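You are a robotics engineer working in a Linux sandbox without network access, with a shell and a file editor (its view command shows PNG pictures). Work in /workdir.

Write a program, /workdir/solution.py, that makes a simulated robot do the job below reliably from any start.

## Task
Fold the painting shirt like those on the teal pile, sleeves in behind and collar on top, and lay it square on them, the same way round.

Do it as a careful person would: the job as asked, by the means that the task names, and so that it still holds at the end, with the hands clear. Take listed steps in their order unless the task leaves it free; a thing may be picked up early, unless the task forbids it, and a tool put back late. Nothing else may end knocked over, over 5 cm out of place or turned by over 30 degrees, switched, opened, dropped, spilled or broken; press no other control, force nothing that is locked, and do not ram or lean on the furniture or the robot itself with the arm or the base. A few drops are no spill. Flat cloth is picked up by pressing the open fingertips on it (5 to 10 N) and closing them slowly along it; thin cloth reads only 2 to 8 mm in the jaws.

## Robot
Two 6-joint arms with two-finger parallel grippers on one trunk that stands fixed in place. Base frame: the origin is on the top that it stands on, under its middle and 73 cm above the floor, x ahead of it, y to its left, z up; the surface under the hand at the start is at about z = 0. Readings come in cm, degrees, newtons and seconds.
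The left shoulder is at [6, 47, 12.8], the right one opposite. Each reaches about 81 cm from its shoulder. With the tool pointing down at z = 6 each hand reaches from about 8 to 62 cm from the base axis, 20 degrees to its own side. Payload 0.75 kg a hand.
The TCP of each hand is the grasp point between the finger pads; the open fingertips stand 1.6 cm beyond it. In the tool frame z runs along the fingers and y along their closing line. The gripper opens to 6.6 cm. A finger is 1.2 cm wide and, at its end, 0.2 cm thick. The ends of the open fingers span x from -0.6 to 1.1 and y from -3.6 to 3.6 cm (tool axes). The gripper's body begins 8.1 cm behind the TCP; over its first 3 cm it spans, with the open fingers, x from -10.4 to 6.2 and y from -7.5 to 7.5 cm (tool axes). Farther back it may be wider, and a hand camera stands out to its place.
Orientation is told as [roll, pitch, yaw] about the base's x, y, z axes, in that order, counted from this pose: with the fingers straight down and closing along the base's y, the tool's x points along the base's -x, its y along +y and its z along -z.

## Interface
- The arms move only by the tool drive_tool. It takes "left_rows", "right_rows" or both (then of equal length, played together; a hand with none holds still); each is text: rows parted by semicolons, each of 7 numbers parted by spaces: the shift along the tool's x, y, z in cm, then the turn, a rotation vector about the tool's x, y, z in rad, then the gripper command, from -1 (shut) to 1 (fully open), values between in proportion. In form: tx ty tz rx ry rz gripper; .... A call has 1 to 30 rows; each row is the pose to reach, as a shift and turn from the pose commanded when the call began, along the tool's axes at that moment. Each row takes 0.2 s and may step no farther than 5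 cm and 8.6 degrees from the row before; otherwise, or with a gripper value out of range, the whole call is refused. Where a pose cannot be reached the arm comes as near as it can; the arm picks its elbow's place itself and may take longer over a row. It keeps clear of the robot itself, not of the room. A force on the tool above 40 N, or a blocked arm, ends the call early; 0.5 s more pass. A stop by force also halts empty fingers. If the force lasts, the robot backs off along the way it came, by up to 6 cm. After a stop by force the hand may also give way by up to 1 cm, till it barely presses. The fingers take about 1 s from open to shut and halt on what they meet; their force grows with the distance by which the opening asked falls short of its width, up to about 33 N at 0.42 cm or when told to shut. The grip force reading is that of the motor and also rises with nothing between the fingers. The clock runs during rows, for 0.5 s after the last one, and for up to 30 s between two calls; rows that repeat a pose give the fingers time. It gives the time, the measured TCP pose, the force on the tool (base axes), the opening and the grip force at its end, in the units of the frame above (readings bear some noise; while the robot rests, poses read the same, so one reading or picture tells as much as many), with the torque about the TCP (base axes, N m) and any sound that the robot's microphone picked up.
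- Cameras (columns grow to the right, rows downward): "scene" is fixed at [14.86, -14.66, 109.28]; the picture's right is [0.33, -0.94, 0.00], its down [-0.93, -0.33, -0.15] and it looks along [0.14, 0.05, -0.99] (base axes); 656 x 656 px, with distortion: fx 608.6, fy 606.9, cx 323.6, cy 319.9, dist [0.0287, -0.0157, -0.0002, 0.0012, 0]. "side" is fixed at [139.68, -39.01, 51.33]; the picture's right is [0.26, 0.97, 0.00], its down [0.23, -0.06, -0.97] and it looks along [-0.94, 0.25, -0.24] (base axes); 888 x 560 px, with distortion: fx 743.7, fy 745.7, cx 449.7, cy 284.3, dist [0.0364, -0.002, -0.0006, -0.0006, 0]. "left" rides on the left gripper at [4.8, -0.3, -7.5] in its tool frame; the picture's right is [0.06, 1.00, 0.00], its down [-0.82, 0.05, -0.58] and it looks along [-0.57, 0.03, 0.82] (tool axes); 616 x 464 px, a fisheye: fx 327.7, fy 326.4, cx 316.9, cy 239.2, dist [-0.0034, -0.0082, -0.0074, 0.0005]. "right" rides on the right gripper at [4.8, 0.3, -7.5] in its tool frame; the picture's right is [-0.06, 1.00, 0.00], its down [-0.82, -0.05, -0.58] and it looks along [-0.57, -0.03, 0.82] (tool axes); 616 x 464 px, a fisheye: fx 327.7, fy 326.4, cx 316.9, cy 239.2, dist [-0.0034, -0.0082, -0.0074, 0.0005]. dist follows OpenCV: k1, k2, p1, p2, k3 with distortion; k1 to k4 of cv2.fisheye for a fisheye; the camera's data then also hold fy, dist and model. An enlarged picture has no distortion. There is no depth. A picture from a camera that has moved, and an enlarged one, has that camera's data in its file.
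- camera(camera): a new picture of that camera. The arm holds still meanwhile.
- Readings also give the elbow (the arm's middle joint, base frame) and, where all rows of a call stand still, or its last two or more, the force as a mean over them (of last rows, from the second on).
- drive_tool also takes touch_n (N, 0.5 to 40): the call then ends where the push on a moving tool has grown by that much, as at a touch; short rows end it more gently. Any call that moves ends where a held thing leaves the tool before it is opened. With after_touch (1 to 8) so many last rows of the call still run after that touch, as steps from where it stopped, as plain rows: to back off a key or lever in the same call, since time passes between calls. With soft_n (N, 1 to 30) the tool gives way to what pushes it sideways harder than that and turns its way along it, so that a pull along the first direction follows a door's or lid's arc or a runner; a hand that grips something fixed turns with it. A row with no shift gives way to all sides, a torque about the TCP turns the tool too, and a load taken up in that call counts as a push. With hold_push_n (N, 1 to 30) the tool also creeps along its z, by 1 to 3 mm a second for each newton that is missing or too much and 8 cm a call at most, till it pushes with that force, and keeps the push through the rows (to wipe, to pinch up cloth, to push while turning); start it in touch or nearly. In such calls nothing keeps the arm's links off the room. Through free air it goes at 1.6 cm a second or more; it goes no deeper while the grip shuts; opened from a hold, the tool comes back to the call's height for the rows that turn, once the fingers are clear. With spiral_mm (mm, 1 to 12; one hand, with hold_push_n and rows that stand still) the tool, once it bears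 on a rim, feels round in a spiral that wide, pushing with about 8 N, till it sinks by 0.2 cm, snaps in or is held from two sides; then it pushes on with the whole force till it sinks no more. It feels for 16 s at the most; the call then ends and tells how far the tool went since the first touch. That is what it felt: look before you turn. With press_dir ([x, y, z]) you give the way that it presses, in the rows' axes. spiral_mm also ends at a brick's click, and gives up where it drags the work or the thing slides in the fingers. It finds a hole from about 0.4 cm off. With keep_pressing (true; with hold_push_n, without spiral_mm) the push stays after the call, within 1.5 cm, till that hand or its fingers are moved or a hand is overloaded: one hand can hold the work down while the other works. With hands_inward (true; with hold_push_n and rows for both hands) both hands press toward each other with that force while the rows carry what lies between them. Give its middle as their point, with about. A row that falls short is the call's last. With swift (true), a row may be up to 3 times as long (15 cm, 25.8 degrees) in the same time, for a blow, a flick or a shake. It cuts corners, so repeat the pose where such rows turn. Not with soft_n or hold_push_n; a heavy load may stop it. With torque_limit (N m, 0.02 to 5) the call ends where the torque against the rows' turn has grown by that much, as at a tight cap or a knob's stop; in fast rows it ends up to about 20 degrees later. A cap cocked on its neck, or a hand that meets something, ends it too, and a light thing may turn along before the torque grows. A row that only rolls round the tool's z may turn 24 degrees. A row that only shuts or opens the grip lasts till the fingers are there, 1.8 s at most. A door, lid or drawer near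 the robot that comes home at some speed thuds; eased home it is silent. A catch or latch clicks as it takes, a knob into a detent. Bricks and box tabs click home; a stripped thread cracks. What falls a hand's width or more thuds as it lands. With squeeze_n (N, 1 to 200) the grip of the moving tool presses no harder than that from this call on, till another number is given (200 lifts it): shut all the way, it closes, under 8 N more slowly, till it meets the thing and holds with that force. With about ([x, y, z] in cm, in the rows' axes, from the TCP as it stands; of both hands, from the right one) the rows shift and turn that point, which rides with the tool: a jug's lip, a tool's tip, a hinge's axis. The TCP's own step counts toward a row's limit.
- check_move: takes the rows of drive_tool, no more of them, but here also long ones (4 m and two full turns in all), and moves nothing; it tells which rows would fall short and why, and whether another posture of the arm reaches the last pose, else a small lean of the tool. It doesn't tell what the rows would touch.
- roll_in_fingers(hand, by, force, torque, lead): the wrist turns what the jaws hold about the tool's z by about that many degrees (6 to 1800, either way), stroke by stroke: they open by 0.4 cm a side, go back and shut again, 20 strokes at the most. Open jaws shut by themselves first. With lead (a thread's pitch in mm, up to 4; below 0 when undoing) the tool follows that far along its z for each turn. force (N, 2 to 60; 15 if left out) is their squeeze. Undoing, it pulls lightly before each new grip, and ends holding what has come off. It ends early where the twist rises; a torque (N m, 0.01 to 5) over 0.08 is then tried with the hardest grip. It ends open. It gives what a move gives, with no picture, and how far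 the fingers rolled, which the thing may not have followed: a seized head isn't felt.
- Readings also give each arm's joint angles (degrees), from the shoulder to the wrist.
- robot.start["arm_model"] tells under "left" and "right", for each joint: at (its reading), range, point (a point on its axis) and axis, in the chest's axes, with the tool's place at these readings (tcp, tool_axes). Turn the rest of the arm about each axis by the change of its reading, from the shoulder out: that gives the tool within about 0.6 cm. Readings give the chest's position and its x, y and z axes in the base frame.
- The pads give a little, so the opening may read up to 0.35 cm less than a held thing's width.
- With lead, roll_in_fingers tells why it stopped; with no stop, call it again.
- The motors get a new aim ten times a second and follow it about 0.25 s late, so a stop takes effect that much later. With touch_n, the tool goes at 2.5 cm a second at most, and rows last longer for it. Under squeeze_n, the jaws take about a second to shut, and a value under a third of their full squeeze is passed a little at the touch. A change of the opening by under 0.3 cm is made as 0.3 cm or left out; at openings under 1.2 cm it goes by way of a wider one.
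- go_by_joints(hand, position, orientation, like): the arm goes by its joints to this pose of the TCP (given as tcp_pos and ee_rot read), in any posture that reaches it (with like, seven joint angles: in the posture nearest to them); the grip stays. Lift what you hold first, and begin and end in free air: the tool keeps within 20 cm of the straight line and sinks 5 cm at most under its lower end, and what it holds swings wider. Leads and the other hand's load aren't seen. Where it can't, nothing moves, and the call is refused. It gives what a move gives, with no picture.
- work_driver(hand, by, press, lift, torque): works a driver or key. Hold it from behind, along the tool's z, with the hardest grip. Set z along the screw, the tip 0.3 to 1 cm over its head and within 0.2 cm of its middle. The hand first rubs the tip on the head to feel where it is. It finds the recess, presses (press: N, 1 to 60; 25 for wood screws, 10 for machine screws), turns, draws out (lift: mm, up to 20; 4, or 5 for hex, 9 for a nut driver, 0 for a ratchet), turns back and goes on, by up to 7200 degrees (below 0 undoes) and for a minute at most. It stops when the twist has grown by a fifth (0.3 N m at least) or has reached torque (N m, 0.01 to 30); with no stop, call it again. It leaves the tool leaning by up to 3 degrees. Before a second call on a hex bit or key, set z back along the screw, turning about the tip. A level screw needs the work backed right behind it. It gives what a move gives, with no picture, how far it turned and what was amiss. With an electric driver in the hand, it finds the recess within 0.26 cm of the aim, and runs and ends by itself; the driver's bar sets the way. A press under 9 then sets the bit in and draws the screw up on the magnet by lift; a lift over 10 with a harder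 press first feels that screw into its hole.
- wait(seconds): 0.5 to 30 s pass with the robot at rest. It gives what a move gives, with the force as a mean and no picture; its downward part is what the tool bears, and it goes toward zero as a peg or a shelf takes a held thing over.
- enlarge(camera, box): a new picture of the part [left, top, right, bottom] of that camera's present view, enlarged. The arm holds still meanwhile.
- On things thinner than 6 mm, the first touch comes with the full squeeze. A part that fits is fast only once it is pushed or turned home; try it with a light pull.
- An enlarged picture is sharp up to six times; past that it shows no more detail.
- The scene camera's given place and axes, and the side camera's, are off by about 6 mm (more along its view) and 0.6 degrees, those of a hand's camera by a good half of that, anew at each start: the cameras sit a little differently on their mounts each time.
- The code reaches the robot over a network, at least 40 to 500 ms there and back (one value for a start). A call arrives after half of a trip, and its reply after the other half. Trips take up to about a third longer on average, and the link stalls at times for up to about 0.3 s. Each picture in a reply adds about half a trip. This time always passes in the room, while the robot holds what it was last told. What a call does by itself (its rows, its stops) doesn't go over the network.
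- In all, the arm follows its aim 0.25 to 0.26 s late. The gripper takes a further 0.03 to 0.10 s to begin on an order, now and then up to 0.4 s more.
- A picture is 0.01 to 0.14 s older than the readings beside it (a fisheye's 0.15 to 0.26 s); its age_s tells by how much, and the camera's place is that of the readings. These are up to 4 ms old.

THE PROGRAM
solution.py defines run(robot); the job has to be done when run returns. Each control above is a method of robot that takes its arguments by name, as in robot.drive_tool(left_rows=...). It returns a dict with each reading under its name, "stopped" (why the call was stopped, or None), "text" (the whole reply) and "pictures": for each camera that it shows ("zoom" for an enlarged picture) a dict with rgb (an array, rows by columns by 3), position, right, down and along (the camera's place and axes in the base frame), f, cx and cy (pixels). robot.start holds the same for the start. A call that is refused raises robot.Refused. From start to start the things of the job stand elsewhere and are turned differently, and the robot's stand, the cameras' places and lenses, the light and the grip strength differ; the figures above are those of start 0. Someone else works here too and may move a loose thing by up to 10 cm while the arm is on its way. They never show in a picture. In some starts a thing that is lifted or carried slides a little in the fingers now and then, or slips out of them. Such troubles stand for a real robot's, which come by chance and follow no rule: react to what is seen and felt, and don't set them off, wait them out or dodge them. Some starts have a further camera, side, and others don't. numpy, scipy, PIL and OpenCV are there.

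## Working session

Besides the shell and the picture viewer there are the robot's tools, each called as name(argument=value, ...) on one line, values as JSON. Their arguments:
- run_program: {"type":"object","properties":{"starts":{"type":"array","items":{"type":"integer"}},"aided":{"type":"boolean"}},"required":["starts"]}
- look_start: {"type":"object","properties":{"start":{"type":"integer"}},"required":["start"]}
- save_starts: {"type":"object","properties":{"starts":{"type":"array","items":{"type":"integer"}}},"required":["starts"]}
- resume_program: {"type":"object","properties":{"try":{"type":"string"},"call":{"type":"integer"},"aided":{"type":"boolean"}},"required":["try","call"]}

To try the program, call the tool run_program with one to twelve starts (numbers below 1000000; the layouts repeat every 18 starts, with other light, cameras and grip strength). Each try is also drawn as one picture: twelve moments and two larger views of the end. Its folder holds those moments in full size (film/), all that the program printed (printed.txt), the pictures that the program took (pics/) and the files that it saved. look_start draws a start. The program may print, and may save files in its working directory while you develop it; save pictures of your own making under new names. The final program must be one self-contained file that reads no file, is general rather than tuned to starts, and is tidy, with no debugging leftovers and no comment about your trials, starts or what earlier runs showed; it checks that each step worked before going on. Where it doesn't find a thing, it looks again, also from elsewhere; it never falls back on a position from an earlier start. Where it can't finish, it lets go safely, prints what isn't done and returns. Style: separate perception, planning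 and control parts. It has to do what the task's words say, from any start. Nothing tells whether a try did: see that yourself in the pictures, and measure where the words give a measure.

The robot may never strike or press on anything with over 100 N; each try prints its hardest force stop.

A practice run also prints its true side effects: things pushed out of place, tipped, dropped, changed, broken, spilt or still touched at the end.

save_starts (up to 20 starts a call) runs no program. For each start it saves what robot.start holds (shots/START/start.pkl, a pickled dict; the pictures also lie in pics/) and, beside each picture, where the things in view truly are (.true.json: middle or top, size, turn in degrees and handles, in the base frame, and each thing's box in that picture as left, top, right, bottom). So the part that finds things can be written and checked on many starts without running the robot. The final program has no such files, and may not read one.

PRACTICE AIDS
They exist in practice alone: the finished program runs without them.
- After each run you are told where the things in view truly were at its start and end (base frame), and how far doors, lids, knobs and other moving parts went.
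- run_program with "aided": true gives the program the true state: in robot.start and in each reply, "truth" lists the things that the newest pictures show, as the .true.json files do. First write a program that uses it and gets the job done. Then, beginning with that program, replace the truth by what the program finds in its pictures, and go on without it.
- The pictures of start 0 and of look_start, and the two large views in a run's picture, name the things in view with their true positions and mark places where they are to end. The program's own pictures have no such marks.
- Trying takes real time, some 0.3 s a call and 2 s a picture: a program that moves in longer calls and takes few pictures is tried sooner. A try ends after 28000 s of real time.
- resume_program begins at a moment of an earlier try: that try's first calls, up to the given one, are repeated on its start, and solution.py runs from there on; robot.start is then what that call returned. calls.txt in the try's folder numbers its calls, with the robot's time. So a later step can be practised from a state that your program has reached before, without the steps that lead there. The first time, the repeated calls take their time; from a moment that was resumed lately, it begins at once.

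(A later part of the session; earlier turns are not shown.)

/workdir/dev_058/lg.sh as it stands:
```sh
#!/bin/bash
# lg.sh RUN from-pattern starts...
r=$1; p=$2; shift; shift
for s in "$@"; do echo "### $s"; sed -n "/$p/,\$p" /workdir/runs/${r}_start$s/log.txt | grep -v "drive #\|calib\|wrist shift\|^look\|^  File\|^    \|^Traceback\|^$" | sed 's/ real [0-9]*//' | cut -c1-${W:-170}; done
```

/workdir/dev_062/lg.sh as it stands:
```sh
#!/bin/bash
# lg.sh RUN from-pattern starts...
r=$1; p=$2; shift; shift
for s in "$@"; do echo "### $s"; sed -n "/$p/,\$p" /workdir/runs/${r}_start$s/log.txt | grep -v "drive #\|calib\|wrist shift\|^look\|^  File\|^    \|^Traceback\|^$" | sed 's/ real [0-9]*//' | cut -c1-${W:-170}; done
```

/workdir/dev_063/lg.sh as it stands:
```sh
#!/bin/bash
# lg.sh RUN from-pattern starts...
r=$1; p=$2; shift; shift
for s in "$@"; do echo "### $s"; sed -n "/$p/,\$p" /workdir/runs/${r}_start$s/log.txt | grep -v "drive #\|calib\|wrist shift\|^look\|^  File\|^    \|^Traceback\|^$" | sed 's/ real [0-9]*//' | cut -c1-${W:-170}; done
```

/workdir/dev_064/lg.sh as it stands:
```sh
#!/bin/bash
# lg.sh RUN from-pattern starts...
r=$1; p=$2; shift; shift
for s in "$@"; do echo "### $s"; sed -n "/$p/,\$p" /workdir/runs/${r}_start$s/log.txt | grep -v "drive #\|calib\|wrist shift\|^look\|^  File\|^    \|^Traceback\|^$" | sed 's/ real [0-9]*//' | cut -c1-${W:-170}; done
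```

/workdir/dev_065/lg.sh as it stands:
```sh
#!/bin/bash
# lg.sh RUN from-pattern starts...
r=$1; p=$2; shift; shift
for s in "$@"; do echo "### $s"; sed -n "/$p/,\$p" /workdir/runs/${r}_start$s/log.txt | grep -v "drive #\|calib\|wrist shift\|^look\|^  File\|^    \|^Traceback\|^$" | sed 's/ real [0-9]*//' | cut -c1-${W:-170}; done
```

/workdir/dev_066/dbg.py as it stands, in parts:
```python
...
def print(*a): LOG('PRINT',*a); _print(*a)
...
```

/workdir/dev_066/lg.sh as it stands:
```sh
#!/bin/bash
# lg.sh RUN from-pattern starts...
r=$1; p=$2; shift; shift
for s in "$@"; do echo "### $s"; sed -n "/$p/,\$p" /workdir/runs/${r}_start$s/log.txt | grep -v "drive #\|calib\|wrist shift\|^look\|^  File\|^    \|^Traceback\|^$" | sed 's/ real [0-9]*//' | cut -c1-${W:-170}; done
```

```bash
cd /workdir; python3 dev/t33.py 066 | tail -18; for d in runs/066_start*; do echo -n "${d:14} "; grep FINAL $d/log.txt | tail -1 | cut -c1-260; done; B=20,56,-16,22 S=1.1 C=4 python3 dev/b.py 066 laid 0
```

```text
066_start100 x0 6.7 len 42.6 drawn 4.6 hem 43.3 grip 11.2 | fold 27.3 far 49.5 L 22.2 m 6.6 | towed L 22.4 m 5.8 | hem 44.7 neck 48.3 z -0.2
066_start101 x0 6.7 len 43.1 drawn 6.2 hem 43.1 grip 11.7 | fold 25.9 far 47.6 L 21.7 m 6.3 | towed L 22.1 m 5.5 | hem 44.0 neck 47.0 z 0.2
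066_start102 x0 6.4 len 43.3 drawn 6.6 hem 41.7 grip 11.3 | fold 26.1 far 48.4 L 22.3 m 7.4 | towed L 23.0 m 6.9 | hem 43.0 neck 48.4 z 0.2
066_start91 x0 7.0 len 41.9 drawn 4.8 hem 43.2 grip 10.9 | fold 26.8 far 47.8 L 20.9 m 6.4 | towed L 20.6 m 5.3 | hem 45.4 neck 48.0 z 0.2
066_start92 x0 7.6 len 40.0 drawn 4.1 hem 44.7 grip 12.3 | fold 27.2 far 48.2 L 21.1 m 5.3 | towed L 21.7 m 4.8 | hem 45.0 neck 48.7 z -0.4
066_start93 x0 8.1 len 43.3 drawn 5.4 hem 44.3 grip 12.4 | fold 28.4 far 49.8 L 21.4 m 6.3 | towed L 21.7 m 5.9 | hem 45.2 neck 48.7 z 0.2
066_start94 x0 6.2 len 43.7 drawn 4.9 hem 44.0 grip 11.1 | fold 27.2 far 48.2 L 21.1 m 6.8 | towed L 21.4 m 6.2 | hem 45.0 neck 47.9 z 0.7
066_start95 x0 6.3 len 43.1 drawn 5.0 hem 43.0 grip 11.4 | fold 26.4 far 48.6 L 22.2 m 6.2 | towed L 22.5 m 5.8 | hem 44.4 neck 48.5 z 0.3
066_start96 x0 6.3 len 43.6 drawn 5.1 hem 43.7 grip 10.8 | fold 26.7 far 48.8 L 22.1 m 6.5 | towed L 22.1 m 5.9 | hem 44.9 neck 47.8 z 0.2
066_start97 x0 5.9 len 43.7 drawn 5.7 hem 42.3 grip 10.5 | fold 26.3 far 48.3 L 22.0 m 6.9 | towed L 22.0 m 6.0 | hem 43.5 neck 47.4 z 0.2
066_start98 x0 6.0 len 43.3 drawn 5.0 hem 43.6 grip 10.3 | fold 26.0 far 47.2 L 21.3 m 6.5 | towed L 21.7 m 5.6 | hem 44.4 neck 47.0 z 0.4
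066_start99 x0 7.0 len 43.3 drawn 4.7 hem 43.8 grip 11.6 | fold 27.1 far 49.4 L 22.3 m 7.2 | towed L 22.4 m 6.5 | hem 44.5 neck 48.3 z 0.2
[ 6.7 42.9  5.2 43.4 11.3 26.8 48.5 21.7  6.5 22.   5.9 44.5 48.   0.2]
[0.6 1.  0.7 0.8 0.6 0.7 0.7 0.5 0.5 0.6 0.5 0.7 0.6 0.3]
L [21.95  0.21 -0.2   1.03] 0.59 0.43
m [ 5.76  0.76 -0.2   0.06] 0.52 0.37
100 FINAL REL mid[0.1,0.6] hem[[-8.2,-5.5],[-8.4,3.1]] cuffs[[-0.1,8.1],[-2.3,-3.7]] neck[-11.0,1.3] top7.5 CORN[[9.4,-8.5],[10.7,8.7],[-10.5,9.1],[-10.0,-9.1]] [32.1,45.2,4.0] home [32.8,45.4,3.0]
101 FINAL REL mid[0.3,0.6] hem[[-9.5,-2.7],[-8.4,2.1]] cuffs[[-1.3,3.0],[-2.3,3.2]] neck[-10.7,1.8] top7.8 CORN[[8.5,-8.8],[11.2,8.1],[-9.1,10.1],[-10.4,-7.8]] [33.0,35.7,25.1] home [31.7,38.1,21.1]
102 FINAL REL mid[0.9,-0.4] hem[[-6.3,-5.3],[-6.7,4.0]] cuffs[[-1.9,1.1],[-3.1,-8.8]] neck[-11.0,0.9] top7.8 CORN[[11.3,9.8],[-9.2,9.9],[-9.8,-9.3],[9.8,-10.3]] [33.2,41.7,-10.4] home [33.1,42.2,-23.4]
91 FINAL REL mid[-0.0,2.3] hem[[-10.0,-4.0],[-9.9,9.2]] cuffs[[-2.4,5.3],[0.1,3.7]] neck[-9.7,1.6] top8.5 CORN[[10.1,-6.5],[8.6,11.7],[-10.9,11.3],[-9.5,-9.1]] [32.4,45.9,-0.7] home [30.3,46.4,-7.7]
92 FINAL REL mid[0.8,-0.2] hem[[-7.8,-3.7],[-7.8,4.6]] cuffs[[-0.8,0.1],[-0.1,-5.5]] neck[-10.7,0.4] top7.9 CORN[[9.8,10.1],[-9.5,9.3],[-8.5,-10.3],[10.6,-9.5]] [32.1,41.8,-11.1] home [30.4,41.9,-11.1]
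93 FINAL REL mid[0.6,0.1] hem[[-7.7,-0.7],[-6.9,4.2]] cuffs[[-2.8,5.7],[2.1,-2.8]] neck[-10.5,-2.2] top7.9 CORN[[9.7,8.6],[-10.8,6.9],[-10.8,-7.8],[11.2,-8.0]] [39.2,34.5,-3.2] home [39.4,34.9,-5.2]
94 FINAL REL mid[-0.2,-0.0] hem[[-9.4,-1.5],[-8.2,7.6]] cuffs[[-5.0,4.3],[-1.9,1.7]] neck[-10.9,-0.1] top7.4 CORN[[10.2,8.5],[-7.8,11.0],[-10.0,-9.5],[9.4,-9.2]] [33.3,37.1,-4.3] home [31.7,38.1,-2.3]
95 FINAL REL mid[0.1,0.2] hem[[-8.5,-3.3],[-8.6,5.8]] cuffs[[-2.3,2.6],[-4.8,2.2]] neck[-11.8,-0.7] top7.4 CORN[[9.9,9.6],[-10.2,9.2],[-9.1,-10.5],[10.8,-8.8]] [29.6,36.0,-10.0] home [28.4,34.8,-9.0]
96 FINAL REL mid[0.2,-0.0] hem[[-9.6,-6.8],[-7.8,6.3]] cuffs[[-3.6,0.4],[0.0,1.2]] neck[-10.8,-1.6] top8.0 CORN[[10.5,-9.6],[9.8,10.2],[-8.9,11.3],[-9.3,-10.6]] [40.6,52.4,12.5] home [41.1,52.1,10.5]
97 FINAL REL mid[0.4,-0.1] hem[[-7.1,-6.6],[-9.0,1.9]] cuffs[[4.0,1.3],[-2.8,-3.6]] neck[-11.2,-1.2] top7.9 CORN[[9.8,7.3],[-9.9,7.8],[-8.3,-10.1],[10.7,-8.8]] [32.8,35.2,-6.3] home [33.0,35.4,-7.3]
98 FINAL REL mid[0.1,-0.1] hem[[-9.3,-3.4],[-9.8,3.5]] cuffs[[-1.5,3.2],[1.1,-5.2]] neck[-11.1,1.1] top7.8 CORN[[10.0,-8.2],[10.0,8.9],[-10.2,9.3],[-9.3,-9.5]] [38.8,38.8,10.7] home [37.7,40.0,5.7]
99 FINAL REL mid[0.8,-0.5] hem[[-7.5,-3.2],[-8.2,2.9]] cuffs[[-1.8,-0.5],[1.0,-1.1]] neck[-10.3,-1.5] top7.8 CORN[[9.4,9.8],[-9.2,8.2],[-8.6,-9.1],[11.3,-9.2]] [39.4,49.3,-12.9] home [39.4,50.0,-22.9]
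```

View /workdir/dev/m1.png

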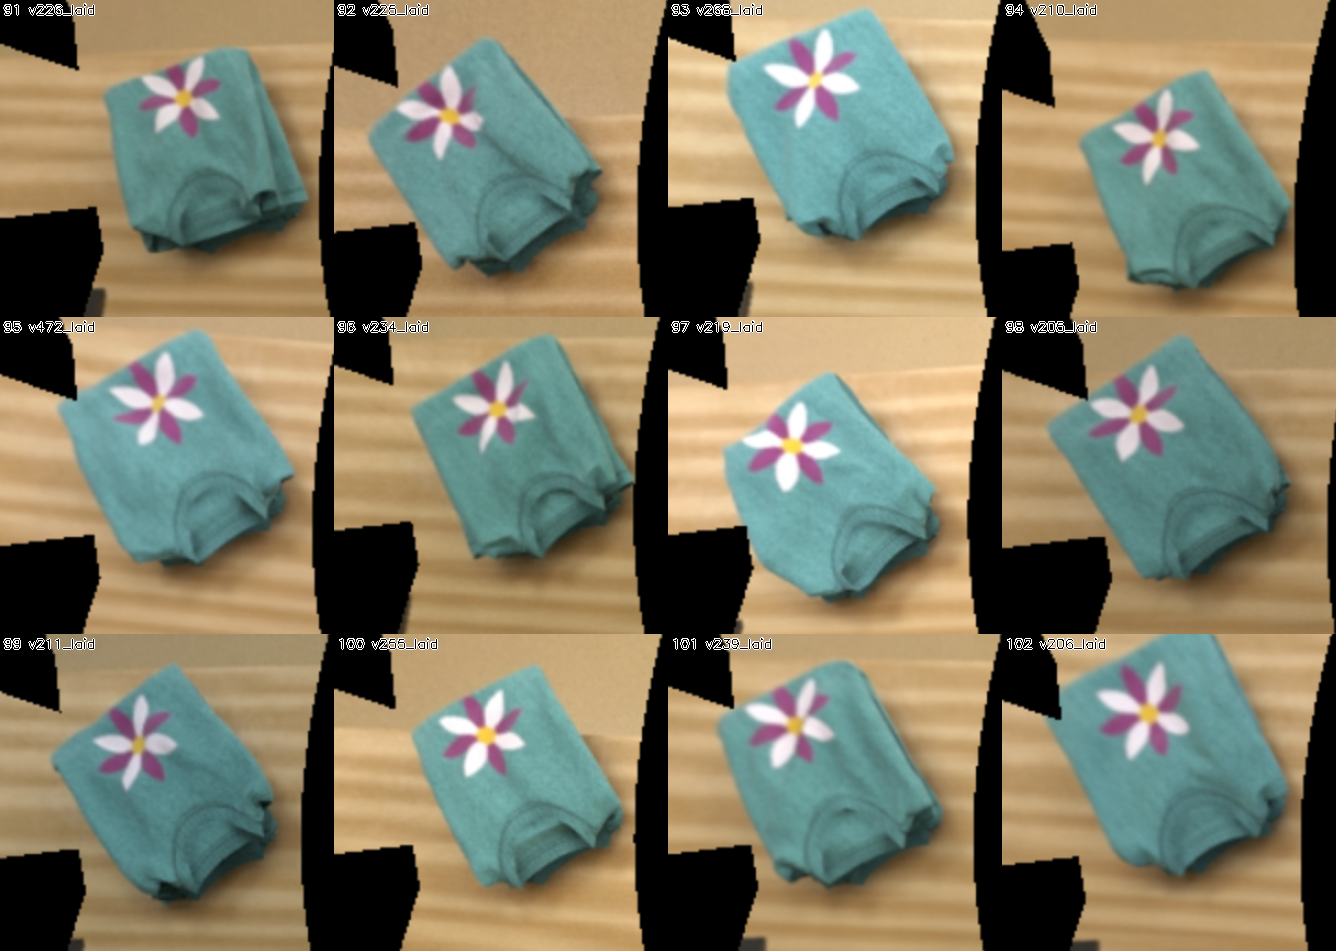

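```bash
cd /workdir && W=260 dev/lg.sh 066 "== lay_on_pile" 91 | grep -v "drive #" | head -70; python3 dev/lays.py 066 | cut -c1-220
```

```text
### 91
== lay_on_pile #194 t335
box [15.1,-10.6,21.8] [20.5,18.9] out 0.4 ['[40.1,1.0,16.0]', '[41.3,1.7,15.0]']
PACKET [15.0,-10.6,21.8] [20.6,18.9] flower [5.0,0.1] length 0.66 width 0.02 sticking out 0.29 hollow 0.54 fold 0.41 off the middle 0.03 ridges 0.80 creased flower 0.82
CHECK the folded shirt isn't neat length 0.66 width 0.02 sticking out 0.29 hollow 0.54 fold 0.41 off the middle 0.03 ridges 0.80 creased flower 0.82
  shift [0.25,0.75]
  shift [0.5,-0.0]
  pinched l[19.8,-2.0,1.4] want[19.8,-1.7] lean[5.0,-25.0] o0.66
  pinched r[24.6,-13.9,1.1] want[24.7,-14.0] lean[-11.0,27.0] o0.51
MISS [0.1,-0.0] [0.32,0.13] ['[40.1,1.0,16.0]', '[41.3,1.7,15.0]'] REL mid[-5.9,0.0] hem[[-13.9,-6.3],[-13.9,6.8]] cuffs[[-7.6,3.0],[-5.8,1.3]] neck[-14.5,-0.9] top13.8 CORN[[1.4,-9.1],[1.2,9.2],[-15.2,7.9],[-14.8,-8.4]]
MISS [1.0,0.1] [0.26] ['[40.1,1.0,16.0]', '[41.3,1.7,15.0]'] REL mid[-3.3,0.3] hem[[-13.2,-5.6],[-12.5,7.3]] cuffs[[-5.2,3.1],[-2.9,1.5]] neck[-13.3,-0.4] top8.8 CORN[[4.8,-9.1],[5.0,9.3],[-13.1,9.3],[-12.2,-10.2]]
ONPILE [1.3,-0.1,0.6] REL mid[0.4,0.2] hem[[-9.9,-5.5],[-9.2,7.5]] cuffs[[-1.9,3.2],[0.5,1.6]] neck[-9.4,0.0] top8.5 CORN[[10.1,-8.7],[9.4,9.2],[-10.4,9.6],[-9.6,-10.8]] ['[40.1,1.0,16.0]', '[41.3,1.7,15.0]']
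box [40.3,1.2,15.8] [20.6,18.7] out 0.5 ['[40.1,1.0,16.0]', '[41.3,1.7,15.0]']
PACKET [40.3,1.2,15.8] [20.7,18.7] flower [6.5,-0.1] length 0.63 width 0.07 sticking out 0.35 hollow 0.35 fold 1.05 off the middle 0.05 ridges 0.23 creased flower 0.75
CHECK the shirt doesn't lie neatly on the pile short of the fold -0.64 length 0.45 width 0.05 sticking out 0.25 ridges 0.17 creased flower 0.54
== return_pile #221
laid REL mid[0.4,0.2] hem[[-9.9,-5.5],[-9.2,7.5]] cuffs[[-1.9,3.2],[0.5,1.6]] neck[-9.4,0.0] top8.5 CORN[[10.1,-8.7],[9.4,9.2],[-10.4,9.6],[-9.6,-10.8]]
box [40.3,1.2,14.8] [20.6,18.7] out 0.6 ['[40.1,1.0,16.0]', '[41.3,1.7,15.0]']
PACKET [40.2,1.2,14.8] [20.7,18.7] flower [6.5,0.0] length 0.63 width 0.07 sticking out 0.39 hollow 0.35 fold 1.07 off the middle 0.01 ridges 0.27 creased flower 0.76
box [40.3,1.2,15.2] [20.6,18.7] out 0.6 ['[40.1,1.0,16.0]', '[41.3,1.7,15.0]']
pushes r33 w90 s0 l22 t0 c-0.0 ->[35.1,22.6,15.2] | l15 w90 s1 l24 t-15 c0.8 ->[31.2,46.4,0.3]
AIM r w90 l22 t0 [35.1,22.6,15.2]
  table right ? [44.3,-11.4,1.1] [-1.0,33.0]
box [36.8,23.6,3.2] [20.3,20.5] out 0.5 ['[36.6,22.4,0.0]', '[37.9,23.5,4.0]']
PACKET [36.7,23.6,3.2] [20.4,20.5] flower [6.3,1.5] length 0.75 width 0.68 sticking out 0.31 hollow 0.32 fold 1.05 off the middle 0.76 ridges 0.74 creased flower 0.71
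box [36.8,23.6,3.2] [20.3,20.5] out 0.5 ['[36.6,22.4,0.0]', '[37.9,23.5,4.0]']
askew left -3.38 right -1.41 room 13.1
pushes l15 w90 s0 l9 t22 c-3.1 ->[35.2,31.8,24.8] | l15 w90 s2 l15 t-24 c2.1 ->[31.2,46.4,0.3]
AIM l w90 l9 t22 [35.2,31.8,24.8]
  table left ? [41.1,10.6,1.1] [2.0,15.0]
box [34.9,31.9,24.0] [20.3,20.6] out 0.6 ['[35.4,31.1,21.0]', '[36.2,32.3,25.0]']
PACKET [34.8,31.9,24.0] [20.4,20.6] flower [6.4,1.6] length 0.76 width 0.70 sticking out 0.37 hollow 0.39 fold 1.09 off the middle 0.79 ridges 0.59 creased flower 0.73
box [34.9,31.9,24.8] [20.3,20.6] out 0.5 ['[35.4,31.1,21.0]', '[36.2,32.3,25.0]']
askew left -3.38 right -1.41 room 7.6
pushes l15 w90 s4 l15 t-24 c2.0 ->[31.2,46.4,0.3]
AIM l w90 l15 t-24 [31.2,46.4,0.3]
  table left ? [39.1,19.3,1.1] [-4.0,15.0]
box [31.8,46.5,-0.3] [20.3,20.2] out 0.6 ['[31.5,45.9,-3.0]', '[32.8,46.6,2.0]']
PACKET [31.8,46.5,-0.3] [20.4,20.2] flower [6.3,1.6] length 0.76 width 0.53 sticking out 0.42 hollow 0.37 fold 1.05 off the middle 0.78 ridges 0.93 creased flower 0.69
box [31.9,46.4,-0.7] [20.4,20.2] out 0.6 ['[31.5,45.9,-3.0]', '[32.8,46.6,2.0]']
askew left -4.23 right -1.41 room 3.5
FINAL REL mid[-0.0,2.3] hem[[-10.0,-4.0],[-9.9,9.2]] cuffs[[-2.4,5.3],[0.1,3.7]] neck[-9.7,1.6] top8.5 CORN[[10.1,-6.5],[8.6,11.7],[-10.9,11.3],[-9.5,-9.1]] [32.4,45.9,-0.7] home [30.3,46.4,-7.7]
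box [31.8,46.5,-0.3] [20.3,20.2] out 0.6 ['[31.5,45.9,-3.0]', '[32.8,46.6,2.0]']
PACKET [31.8,46.5,-0.3] [20.3,20.2] flower [6.3,1.6] length 0.77 width 0.54 sticking out 0.42 hollow 0.36 fold 1.05 off the middle 0.78 ridges 0.96 creased flower 0.69
box [31.8,46.5,-0.3] [20.3,20.2] out 0.6 ['[31.5,45.9,-3.0]', '[32.8,46.6,2.0]']
PACKET [31.8,46.5,-0.3] [20.3,20.2] flower [6.3,1.6] length 0.77 width 0.54 sticking out 0.42 hollow 0.36 fold 1.05 off the middle 0.78 ridges 0.96 creased flower 0.69
CHECK the shirt doesn't lie neatly on the pile short of the fold -0.64 length 0.55 width 0.38 sticking out 0.30 ridges 0.68 creased flower 0.50
END #258
066 91 D L(13.5,17) [5.6 0.8 0.6 1.8 0.0] L(17,17) [0.2 0.7 0.4 0.6 0.0] F S F S H T K P R OK END #258 real 1880
066 92 D L(8,17) [9.8 1.0 0.8 0.3 0.0] L(17,12.5) [3.2 0.9 0.6 0.7 0.0] L(17,16) [0.1 0.7 0.2 0.0 0.0] F S F S H T K P R OK END #247 real 2237
066 93 D L(7.5,17) [13.3 0.6 2.7 2.1 0.0] L(17,17) [0.1 0.7 0.3 0.1 0.0] F S F S H T K P <the jaws took too little cloth> X R OK END #290 real 2489
066 94 D L(7.5,17) [13.0 0.9 1.6 1.4 0.0] L(17,14) [0.5 0.7 0.6 0.2 0.0] F S F S H T K P R OK END #232 real 1880
066 95 D L(7.5,17) <stopped in row 3 (right hand): the held thing left the tool;> X L(8.5,11.5) [10.4 0.8 1.5 2.1 0.0] L(16.5,16) [2.7 0.7 0.8 0.5 0.0] L(16,17) [0.9 0.7 0.3 0.0 0.0] F S F <the first side isn't folded we
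066 96 D L(13,17) [3.5 0.9 0.7 0.4 0.0] L(16.5,17) [1.9 0.9 0.3 0.1 0.0] L(16.5,17) [0.9 0.9 0.3 0.1 0.0] F S F S H T K P R OK END #257 real 2014
066 97 D L(7.5,17) [8.8 1.0 3.1 1.4 0.0] L(17,13) [1.8 0.8 1.3 0.6 0.0] S [0.1 0.5 0.3 0.1 0.0] F S F S H T K P R OK END #241 real 1912
066 98 D L(15,17) [2.1 0.7 1.6 1.6 0.0] L(17,17) [0.0 0.7 0.3 0.2 0.0] F S F S H T K P R OK END #227 real 1826
066 99 D L(16.5,17) [3.0 0.6 0.5 1.6 0.0] L(17,17) [0.0 0.7 0.3 0.0 0.0] F S F S H T K P R OK END #242 real 1895
066 100 D D L(9.5,17) [5.0 0.5 0.9 0.3 0.0] L(17,17) [0.0 0.8 0.3 0.4 0.0] F S F S <stopped in row 1 (left hand): the held thing left the tool; > X F S H T K P R OK END #287 real 2005
066 101 D L(7.5,17) [12.2 0.4 3.7 3.0 0.0] L(17,17) [0.8 0.9 1.2 0.1 0.0] S [0.7 0.9 1.1 1.1 0.0] L(15,17) [0.0 0.6 0.3 0.7 0.0] F S F S H T K P R OK END #271 real 2065
066 102 D L(12.5,17) [1.7 0.5 0.5 0.4 0.0] L(17,17) [0.0 0.9 0.4 0.0 0.0] F S F S H T K P R OK END #228 real 1802
```

```bash
cd /workdir && W=220 dev/lg.sh 066 "== return_pile" 91 > /dev/null; awk '/== return_pile/{f=1} f' runs/066_start91/log.txt | grep -E "drive|AIM|table|look" | cut -c1-250 | head -30; ls runs/066_start91 runs/066_start91/pics | tail -40 | tr '\n' ' '; for d in runs/06[3-6]_start*; do echo -n "${d:5} "; grep -h "^laid" $d/log.txt | tail -1 | grep -o "mid\[[^]]*\]" | tr '\n' ' '; grep FINAL $d/log.txt | tail -1 | grep -o "mid\[[^]]*\]" | tr '\n' ' '; awk '/== return_pile/{f=1} f' $d/log.txt | grep -E "^  table" | awk '{printf "%s%s ", substr($2,1,1), $5}'; echo; done
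```

```text
    drive #223 t372.2 n1  r tip[27.1,-14.9,38.8] err[0.0,0.1,-0.5] F[1.0,2.0,6.0] o6.55 
look #227 area 405 true mid[41.6,2.0,5.5] corners[[33.2,-6.2,6.0],[30.5,6.6,5.1],[38.6,4.3,5.6],[41.4,3.4,6.6]] neck[32.2,-0.7,4.8] top8.5 open0.28
AIM r w90 l22 t0 [35.1,22.6,15.2]
  table right ? [44.3,-11.4,1.1] [-1.0,33.0]
    drive #229 t378.6 n5  r tip[44.3,-11.5,1.8] err[0.0,-0.0,-0.3] F[2.0,1.0,2.0] o6.55 
    drive #230 t380.9 n9 3.0 r tip[44.3,-11.5,1.3] err[0.0,-0.0,-0.8] F[-1.0,-2.0,5.0] o6.55 
    drive #231 t382.1 n3  r tip[44.5,-11.3,11.8] err[0.3,0.1,-0.3] F[-0.0,1.0,-4.0] o6.55 
    drive #233 t384.5 n5  r tip[44.2,-11.5,1.3] err[-0.0,-0.1,0.0] F[1.0,-2.0,7.0] o6.59 
    drive #234 t391.1 n30  r tip[38.2,10.3,1.1] err[-0.2,0.1,-0.2] F[6.0,10.0,-4.0] o6.55 
    drive #235 t392.5 n4  r tip[38.6,10.2,14.1] err[0.2,0.0,-0.1] F[10.0,14.0,3.0] o6.55 
look #237 area 452 true mid[37.7,25.8,5.4] corners[[28.2,18.9,6.0],[27.5,32.0,4.7],[35.1,28.6,5.6],[37.8,27.2,6.6]] neck[28.0,24.5,4.8] top8.5 open0.28
AIM l w90 l9 t22 [35.2,31.8,24.8]
  table left ? [41.1,10.6,1.1] [2.0,15.0]
    drive #239 t399.7 n5  l tip[41.0,10.7,2.3] err[-0.1,0.1,0.2] F[2.0,-2.0,3.0] o6.59 
    drive #240 t402.1 n9 3.0 l tip[41.0,10.7,0.6] err[-0.1,0.1,-1.5] F[5.0,-8.0,16.0] o6.59 
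    drive #241 t403.3 n3  l tip[41.3,10.6,11.2] err[0.2,-0.0,-0.9] F[-4.0,4.0,-3.0] o6.59 
    drive #243 t406.1 n6  l tip[41.0,10.6,0.6] err[-0.2,0.0,0.0] F[3.0,-4.0,9.0] o6.59 
    drive #244 t410.3 n18  l tip[43.6,22.0,0.6] err[0.3,0.4,0.0] F[-11.0,10.0,4.0] o6.59 
    drive #245 t411.6 n4  l tip[43.6,21.4,14.0] err[0.3,-0.2,0.4] F[0.0,-0.0,-4.0] o6.59 
look #247 area 450 true mid[35.2,34.4,5.4] corners[[28.9,24.5,6.0],[23.4,36.4,4.7],[31.8,36.0,5.6],[34.8,35.7,6.6]] neck[26.7,29.6,4.8] top8.5 open0.29
AIM l w90 l15 t-24 [31.2,46.4,0.3]
  table left ? [39.1,19.3,1.1] [-4.0,15.0]
    drive #249 t420.1 n5  l tip[38.9,19.2,2.2] err[-0.2,-0.1,0.1] F[1.0,-2.0,3.0] o6.59 
    drive #250 t422.5 n9 3.0 l tip[38.8,19.2,0.6] err[-0.2,-0.1,-1.5] F[0.0,-2.0,8.0] o6.59 
    drive #251 t423.7 n3  l tip[39.1,19.1,10.7] err[0.1,-0.2,-1.5] F[-0.0,-1.0,-4.0] o6.59 
    drive #253 t426.2 n5  l tip[38.7,19.3,0.8] err[-0.3,0.1,0.1] F[2.0,-2.0,3.0] o6.59 
    drive #254 t431.6 n24  l tip[29.4,33.7,0.7] err[0.2,0.0,0.1] F[-5.0,5.0,0.0] o6.59 
    drive #255 t432.9 n4  l tip[29.2,33.7,13.7] err[0.0,0.1,0.0] F[1.0,-0.0,-4.0] o6.59 
look #257 area 468 true mid[32.7,48.9,5.4] corners[[22.9,42.3,6.0],[22.6,55.4,4.7],[30.2,51.8,5.6],[32.8,50.3,6.6]] neck[23.0,47.9,4.8] top8.5 open0.28
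look #258 area 468 true mid[32.7,48.9,5.4] corners[[22.9,42.3,6.0],[22.6,55.4,4.7],[30.2,51.8,5.6],[32.8,50.3,6.6]] neck[23.0,47.9,4.8] top8.5 open0.28
164_right.json 164_right.png 178_scene.json 178_scene.png 179_scene.json 179_scene.png 191_scene.json 191_scene.png 202_scene.json 202_scene.png 213_scene.json 213_scene.png 224_scene.json 224_scene.png 225_scene.json 225_scene.png 229_left.json 229_left.png 230_right.json 230_right.png 242_scene.json 242_scene.png 245_scene.json 245_scene.png 252_scene.json 252_scene.png 255_right.json 255_right.png 257_side.json 257_side.png 258_scene.json 258_scene.png 269_scene.json 269_scene.png 279_scene.json 279_scene.png 289_scene.json 289_scene.png 290_scene.json 290_scene.png 063_start50 mid[0.4,-0.1] mid[0.4,0.1] r[-5.0,14.0] l[6.0,14.0] 
063_start51 mid[-0.3,-1.0] mid[-0.4,-0.8] r[-18.0,30.0] l[2.0,15.0] 
063_start52 mid[-0.2,-0.8] mid[-0.1,0.2] r[-17.0,31.0] r[-11.0,28.0] l[-1.0,15.0] 
063_start53 mid[-0.7,0.0] mid[-0.8,0.2] r[-6.0,14.0] r[1.0,35.0] l[1.0,15.0] 
063_start54 mid[-0.1,0.3] mid[-0.2,0.4] r[-13.0,21.0] l[7.0,14.0] 
063_start55 r[-18.0,30.0] l[4.0,15.0] 
063_start56 mid[0.5,-0.4] mid[3.0,2.0] r[-6.0,14.0] r[-8.0,29.0] l[-3.0,15.0] 
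063_start57 mid[-1.2,-0.4] mid[-1.3,0.0] r[-4.0,20.0] r[-1.0,35.0] l[3.0,15.0] 
063_start58 mid[0.7,0.0] mid[0.6,0.8] r[-13.0,32.0] l[-0.0,15.0] 
063_start59 
063_start60 mid[-0.4,0.2] mid[-0.4,0.3] r[-14.0,14.0] l[7.0,13.0] 
063_start61 mid[-0.3,-0.8] mid[-0.4,-0.6] r[-12.0,28.0] l[-0.0,15.0] 
064_start62 mid[-0.8,-0.6] mid[-0.9,-0.3] r[-5.0,14.0] r[-3.0,35.0] l[5.0,14.0] 
064_start63 mid[0.6,0.1] mid[0.6,0.5] r[-9.0,18.0] r[-7.0,29.0] l[1.0,15.0] 
064_start64 mid[0.1,-0.5] mid[0.0,0.0] r[-6.0,14.0] r[-11.0,33.0] l[2.0,15.0] 
064_start65 
064_start66 mid[-0.0,-0.2] mid[-0.3,0.1] r[-16.0,26.0] l[1.0,15.0] l[-14.0,6.0] 
064_start67 mid[0.1,-0.3] mid[0.1,-0.2] r[-10.0,23.0] l[-2.0,15.0] 
064_start70 mid[-0.4,-1.0] mid[-0.5,-0.7] r[-6.0,14.0] r[-8.0,29.0] l[-1.0,15.0] 
064_start73 mid[-0.4,0.1] mid[-0.4,0.3] r[-8.0,19.0] l[1.0,15.0] 
064_start74 mid[1.3,-0.8] mid[1.3,-0.5] r[-9.0,12.0] r[-4.0,20.0] l[-1.0,15.0] 
064_start76 mid[-0.2,0.0] mid[-0.4,0.3] r[-7.0,14.0] l[1.0,15.0] 
064_start77 mid[0.1,-0.6] mid[-0.1,-0.2] r[-12.0,17.0] l[2.0,15.0] 
064_start78 
065_start79 mid[0.7,0.1] mid[0.8,0.4] r[-12.0,22.0] l[0.0,15.0] 
065_start80 mid[1.1,-0.3] mid[1.2,0.1] r[-8.0,13.0] r[-3.0,25.0] l[5.0,14.0] 
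065_start81 mid[0.9,-1.1] mid[0.8,-0.6] r[-5.0,14.0] r[-4.0,25.0] l[0.0,15.0] l[3.0,15.0] 
065_start82 
065_start83 mid[0.0,-0.4] mid[0.0,0.1] r[-9.0,18.0] r[-8.0,34.0] l[2.0,15.0] 
065_start84 mid[0.2,0.3] mid[0.3,0.5] r[-7.0,14.0] r[-5.0,35.0] l[-1.0,15.0] 
065_start85 
065_start86 mid[-0.1,-0.6] mid[-0.2,-0.5] r[-9.0,18.0] l[4.0,15.0] 
065_start87 mid[-0.4,-0.1] mid[-0.5,0.1] r[-7.0,14.0] l[1.0,15.0] 
065_start88 mid[0.6,-0.6] mid[0.6,-0.4] r[-8.0,32.0] l[-1.0,15.0] l[0.0,15.0] 
065_start89 mid[0.1,-0.4] mid[0.0,0.0] r[-9.0,18.0] l[2.0,15.0] 
065_start90 mid[0.1,-0.2] mid[0.1,-0.0] r[-6.0,14.0] r[-7.0,34.0] l[4.0,15.0] 
066_start100 mid[0.1,0.2] mid[0.1,0.6] r[-6.0,14.0] r[-5.0,25.0] l[1.0,15.0] 
066_start101 mid[0.3,0.4] mid[0.3,0.6] r[-6.0,14.0] r[-0.0,33.0] l[2.0,15.0] 
066_start102 mid[0.8,-0.7] mid[0.9,-0.4] r[-10.0,23.0] l[-1.0,15.0] 
066_start91 mid[0.4,0.2] mid[-0.0,2.3] r[-1.0,33.0] l[2.0,15.0] l[-4.0,15.0] 
066_start92 mid[0.9,-0.7] mid[0.8,-0.2] r[-10.0,17.0] l[-1.0,15.0] 
066_start93 mid[0.7,-0.2] mid[0.6,0.1] r[-10.0,28.0] l[4.0,15.0] 
066_start94 mid[-0.1,-0.3] mid[-0.2,-0.0] r[-6.0,14.0] l[3.0,15.0] 
066_start95 mid[0.3,-0.2] mid[0.1,0.2] r[-7.0,14.0] r[-12.0,22.0] l[-2.0,15.0] 
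066_start96 mid[0.2,-0.2] mid[0.2,-0.0] r[-10.0,23.0] l[7.0,14.0] 
066_start97 mid[0.5,-0.4] mid[0.4,-0.1] r[-10.0,17.0] l[-1.0,15.0] 
066_start98 mid[0.1,-0.8] mid[0.1,-0.1] r[-6.0,14.0] l[14.0,17.0] 
066_start99 mid[0.8,-0.8] mid[0.8,-0.5] r[-7.0,14.0] l[2.0,15.0] 
```

```bash
cd /workdir && ls runs/066_start91/ | grep -E "v2[2-5]" ; ls runs/066_start91/film; python3 - <<'E'
import cv2,glob,numpy as np
fs=sorted(glob.glob('runs/066_start91/v2[2-5]*.png'))
ims=[cv2.imread(f) for f in fs]
print(ims[0].shape)
out=[]
for f,im in zip(fs,ims):
    # x from 66 (top) to -8; y from 74 (left) to -50
    H,W=im.shape[:2]
    c=im[int((66-56)*8):int((66-18)*8), int((74-62)*8):int((74+16)*8)]
    cv2.putText(c,f.split('/')[-1],(2,12),0,0.45,(255,255,255),1); out.append(c)
rows=[np.hstack(out[i:i+2]+[np.zeros_like(out[0])]*(2-len(out[i:i+2]))) for i in range(0,len(out),2)]
cv2.imwrite('dev/m1.png',np.vstack(rows))
E
```

```text
v221_lay_on_pile.png
v226_laid.png
v227_return_pile.png
v237_return_pile.png
v247_return_pile.png
v257_return_pile.png
v258_return_pile.png
00_0s.png
01_27s.png
02_61s.png
03_104s.png
04_145s.png
05_204s.png
06_256s.png
07_318s.png
08_335s.png
09_369s.png
10_395s.png
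11_436s.png
(592, 992, 3)
```

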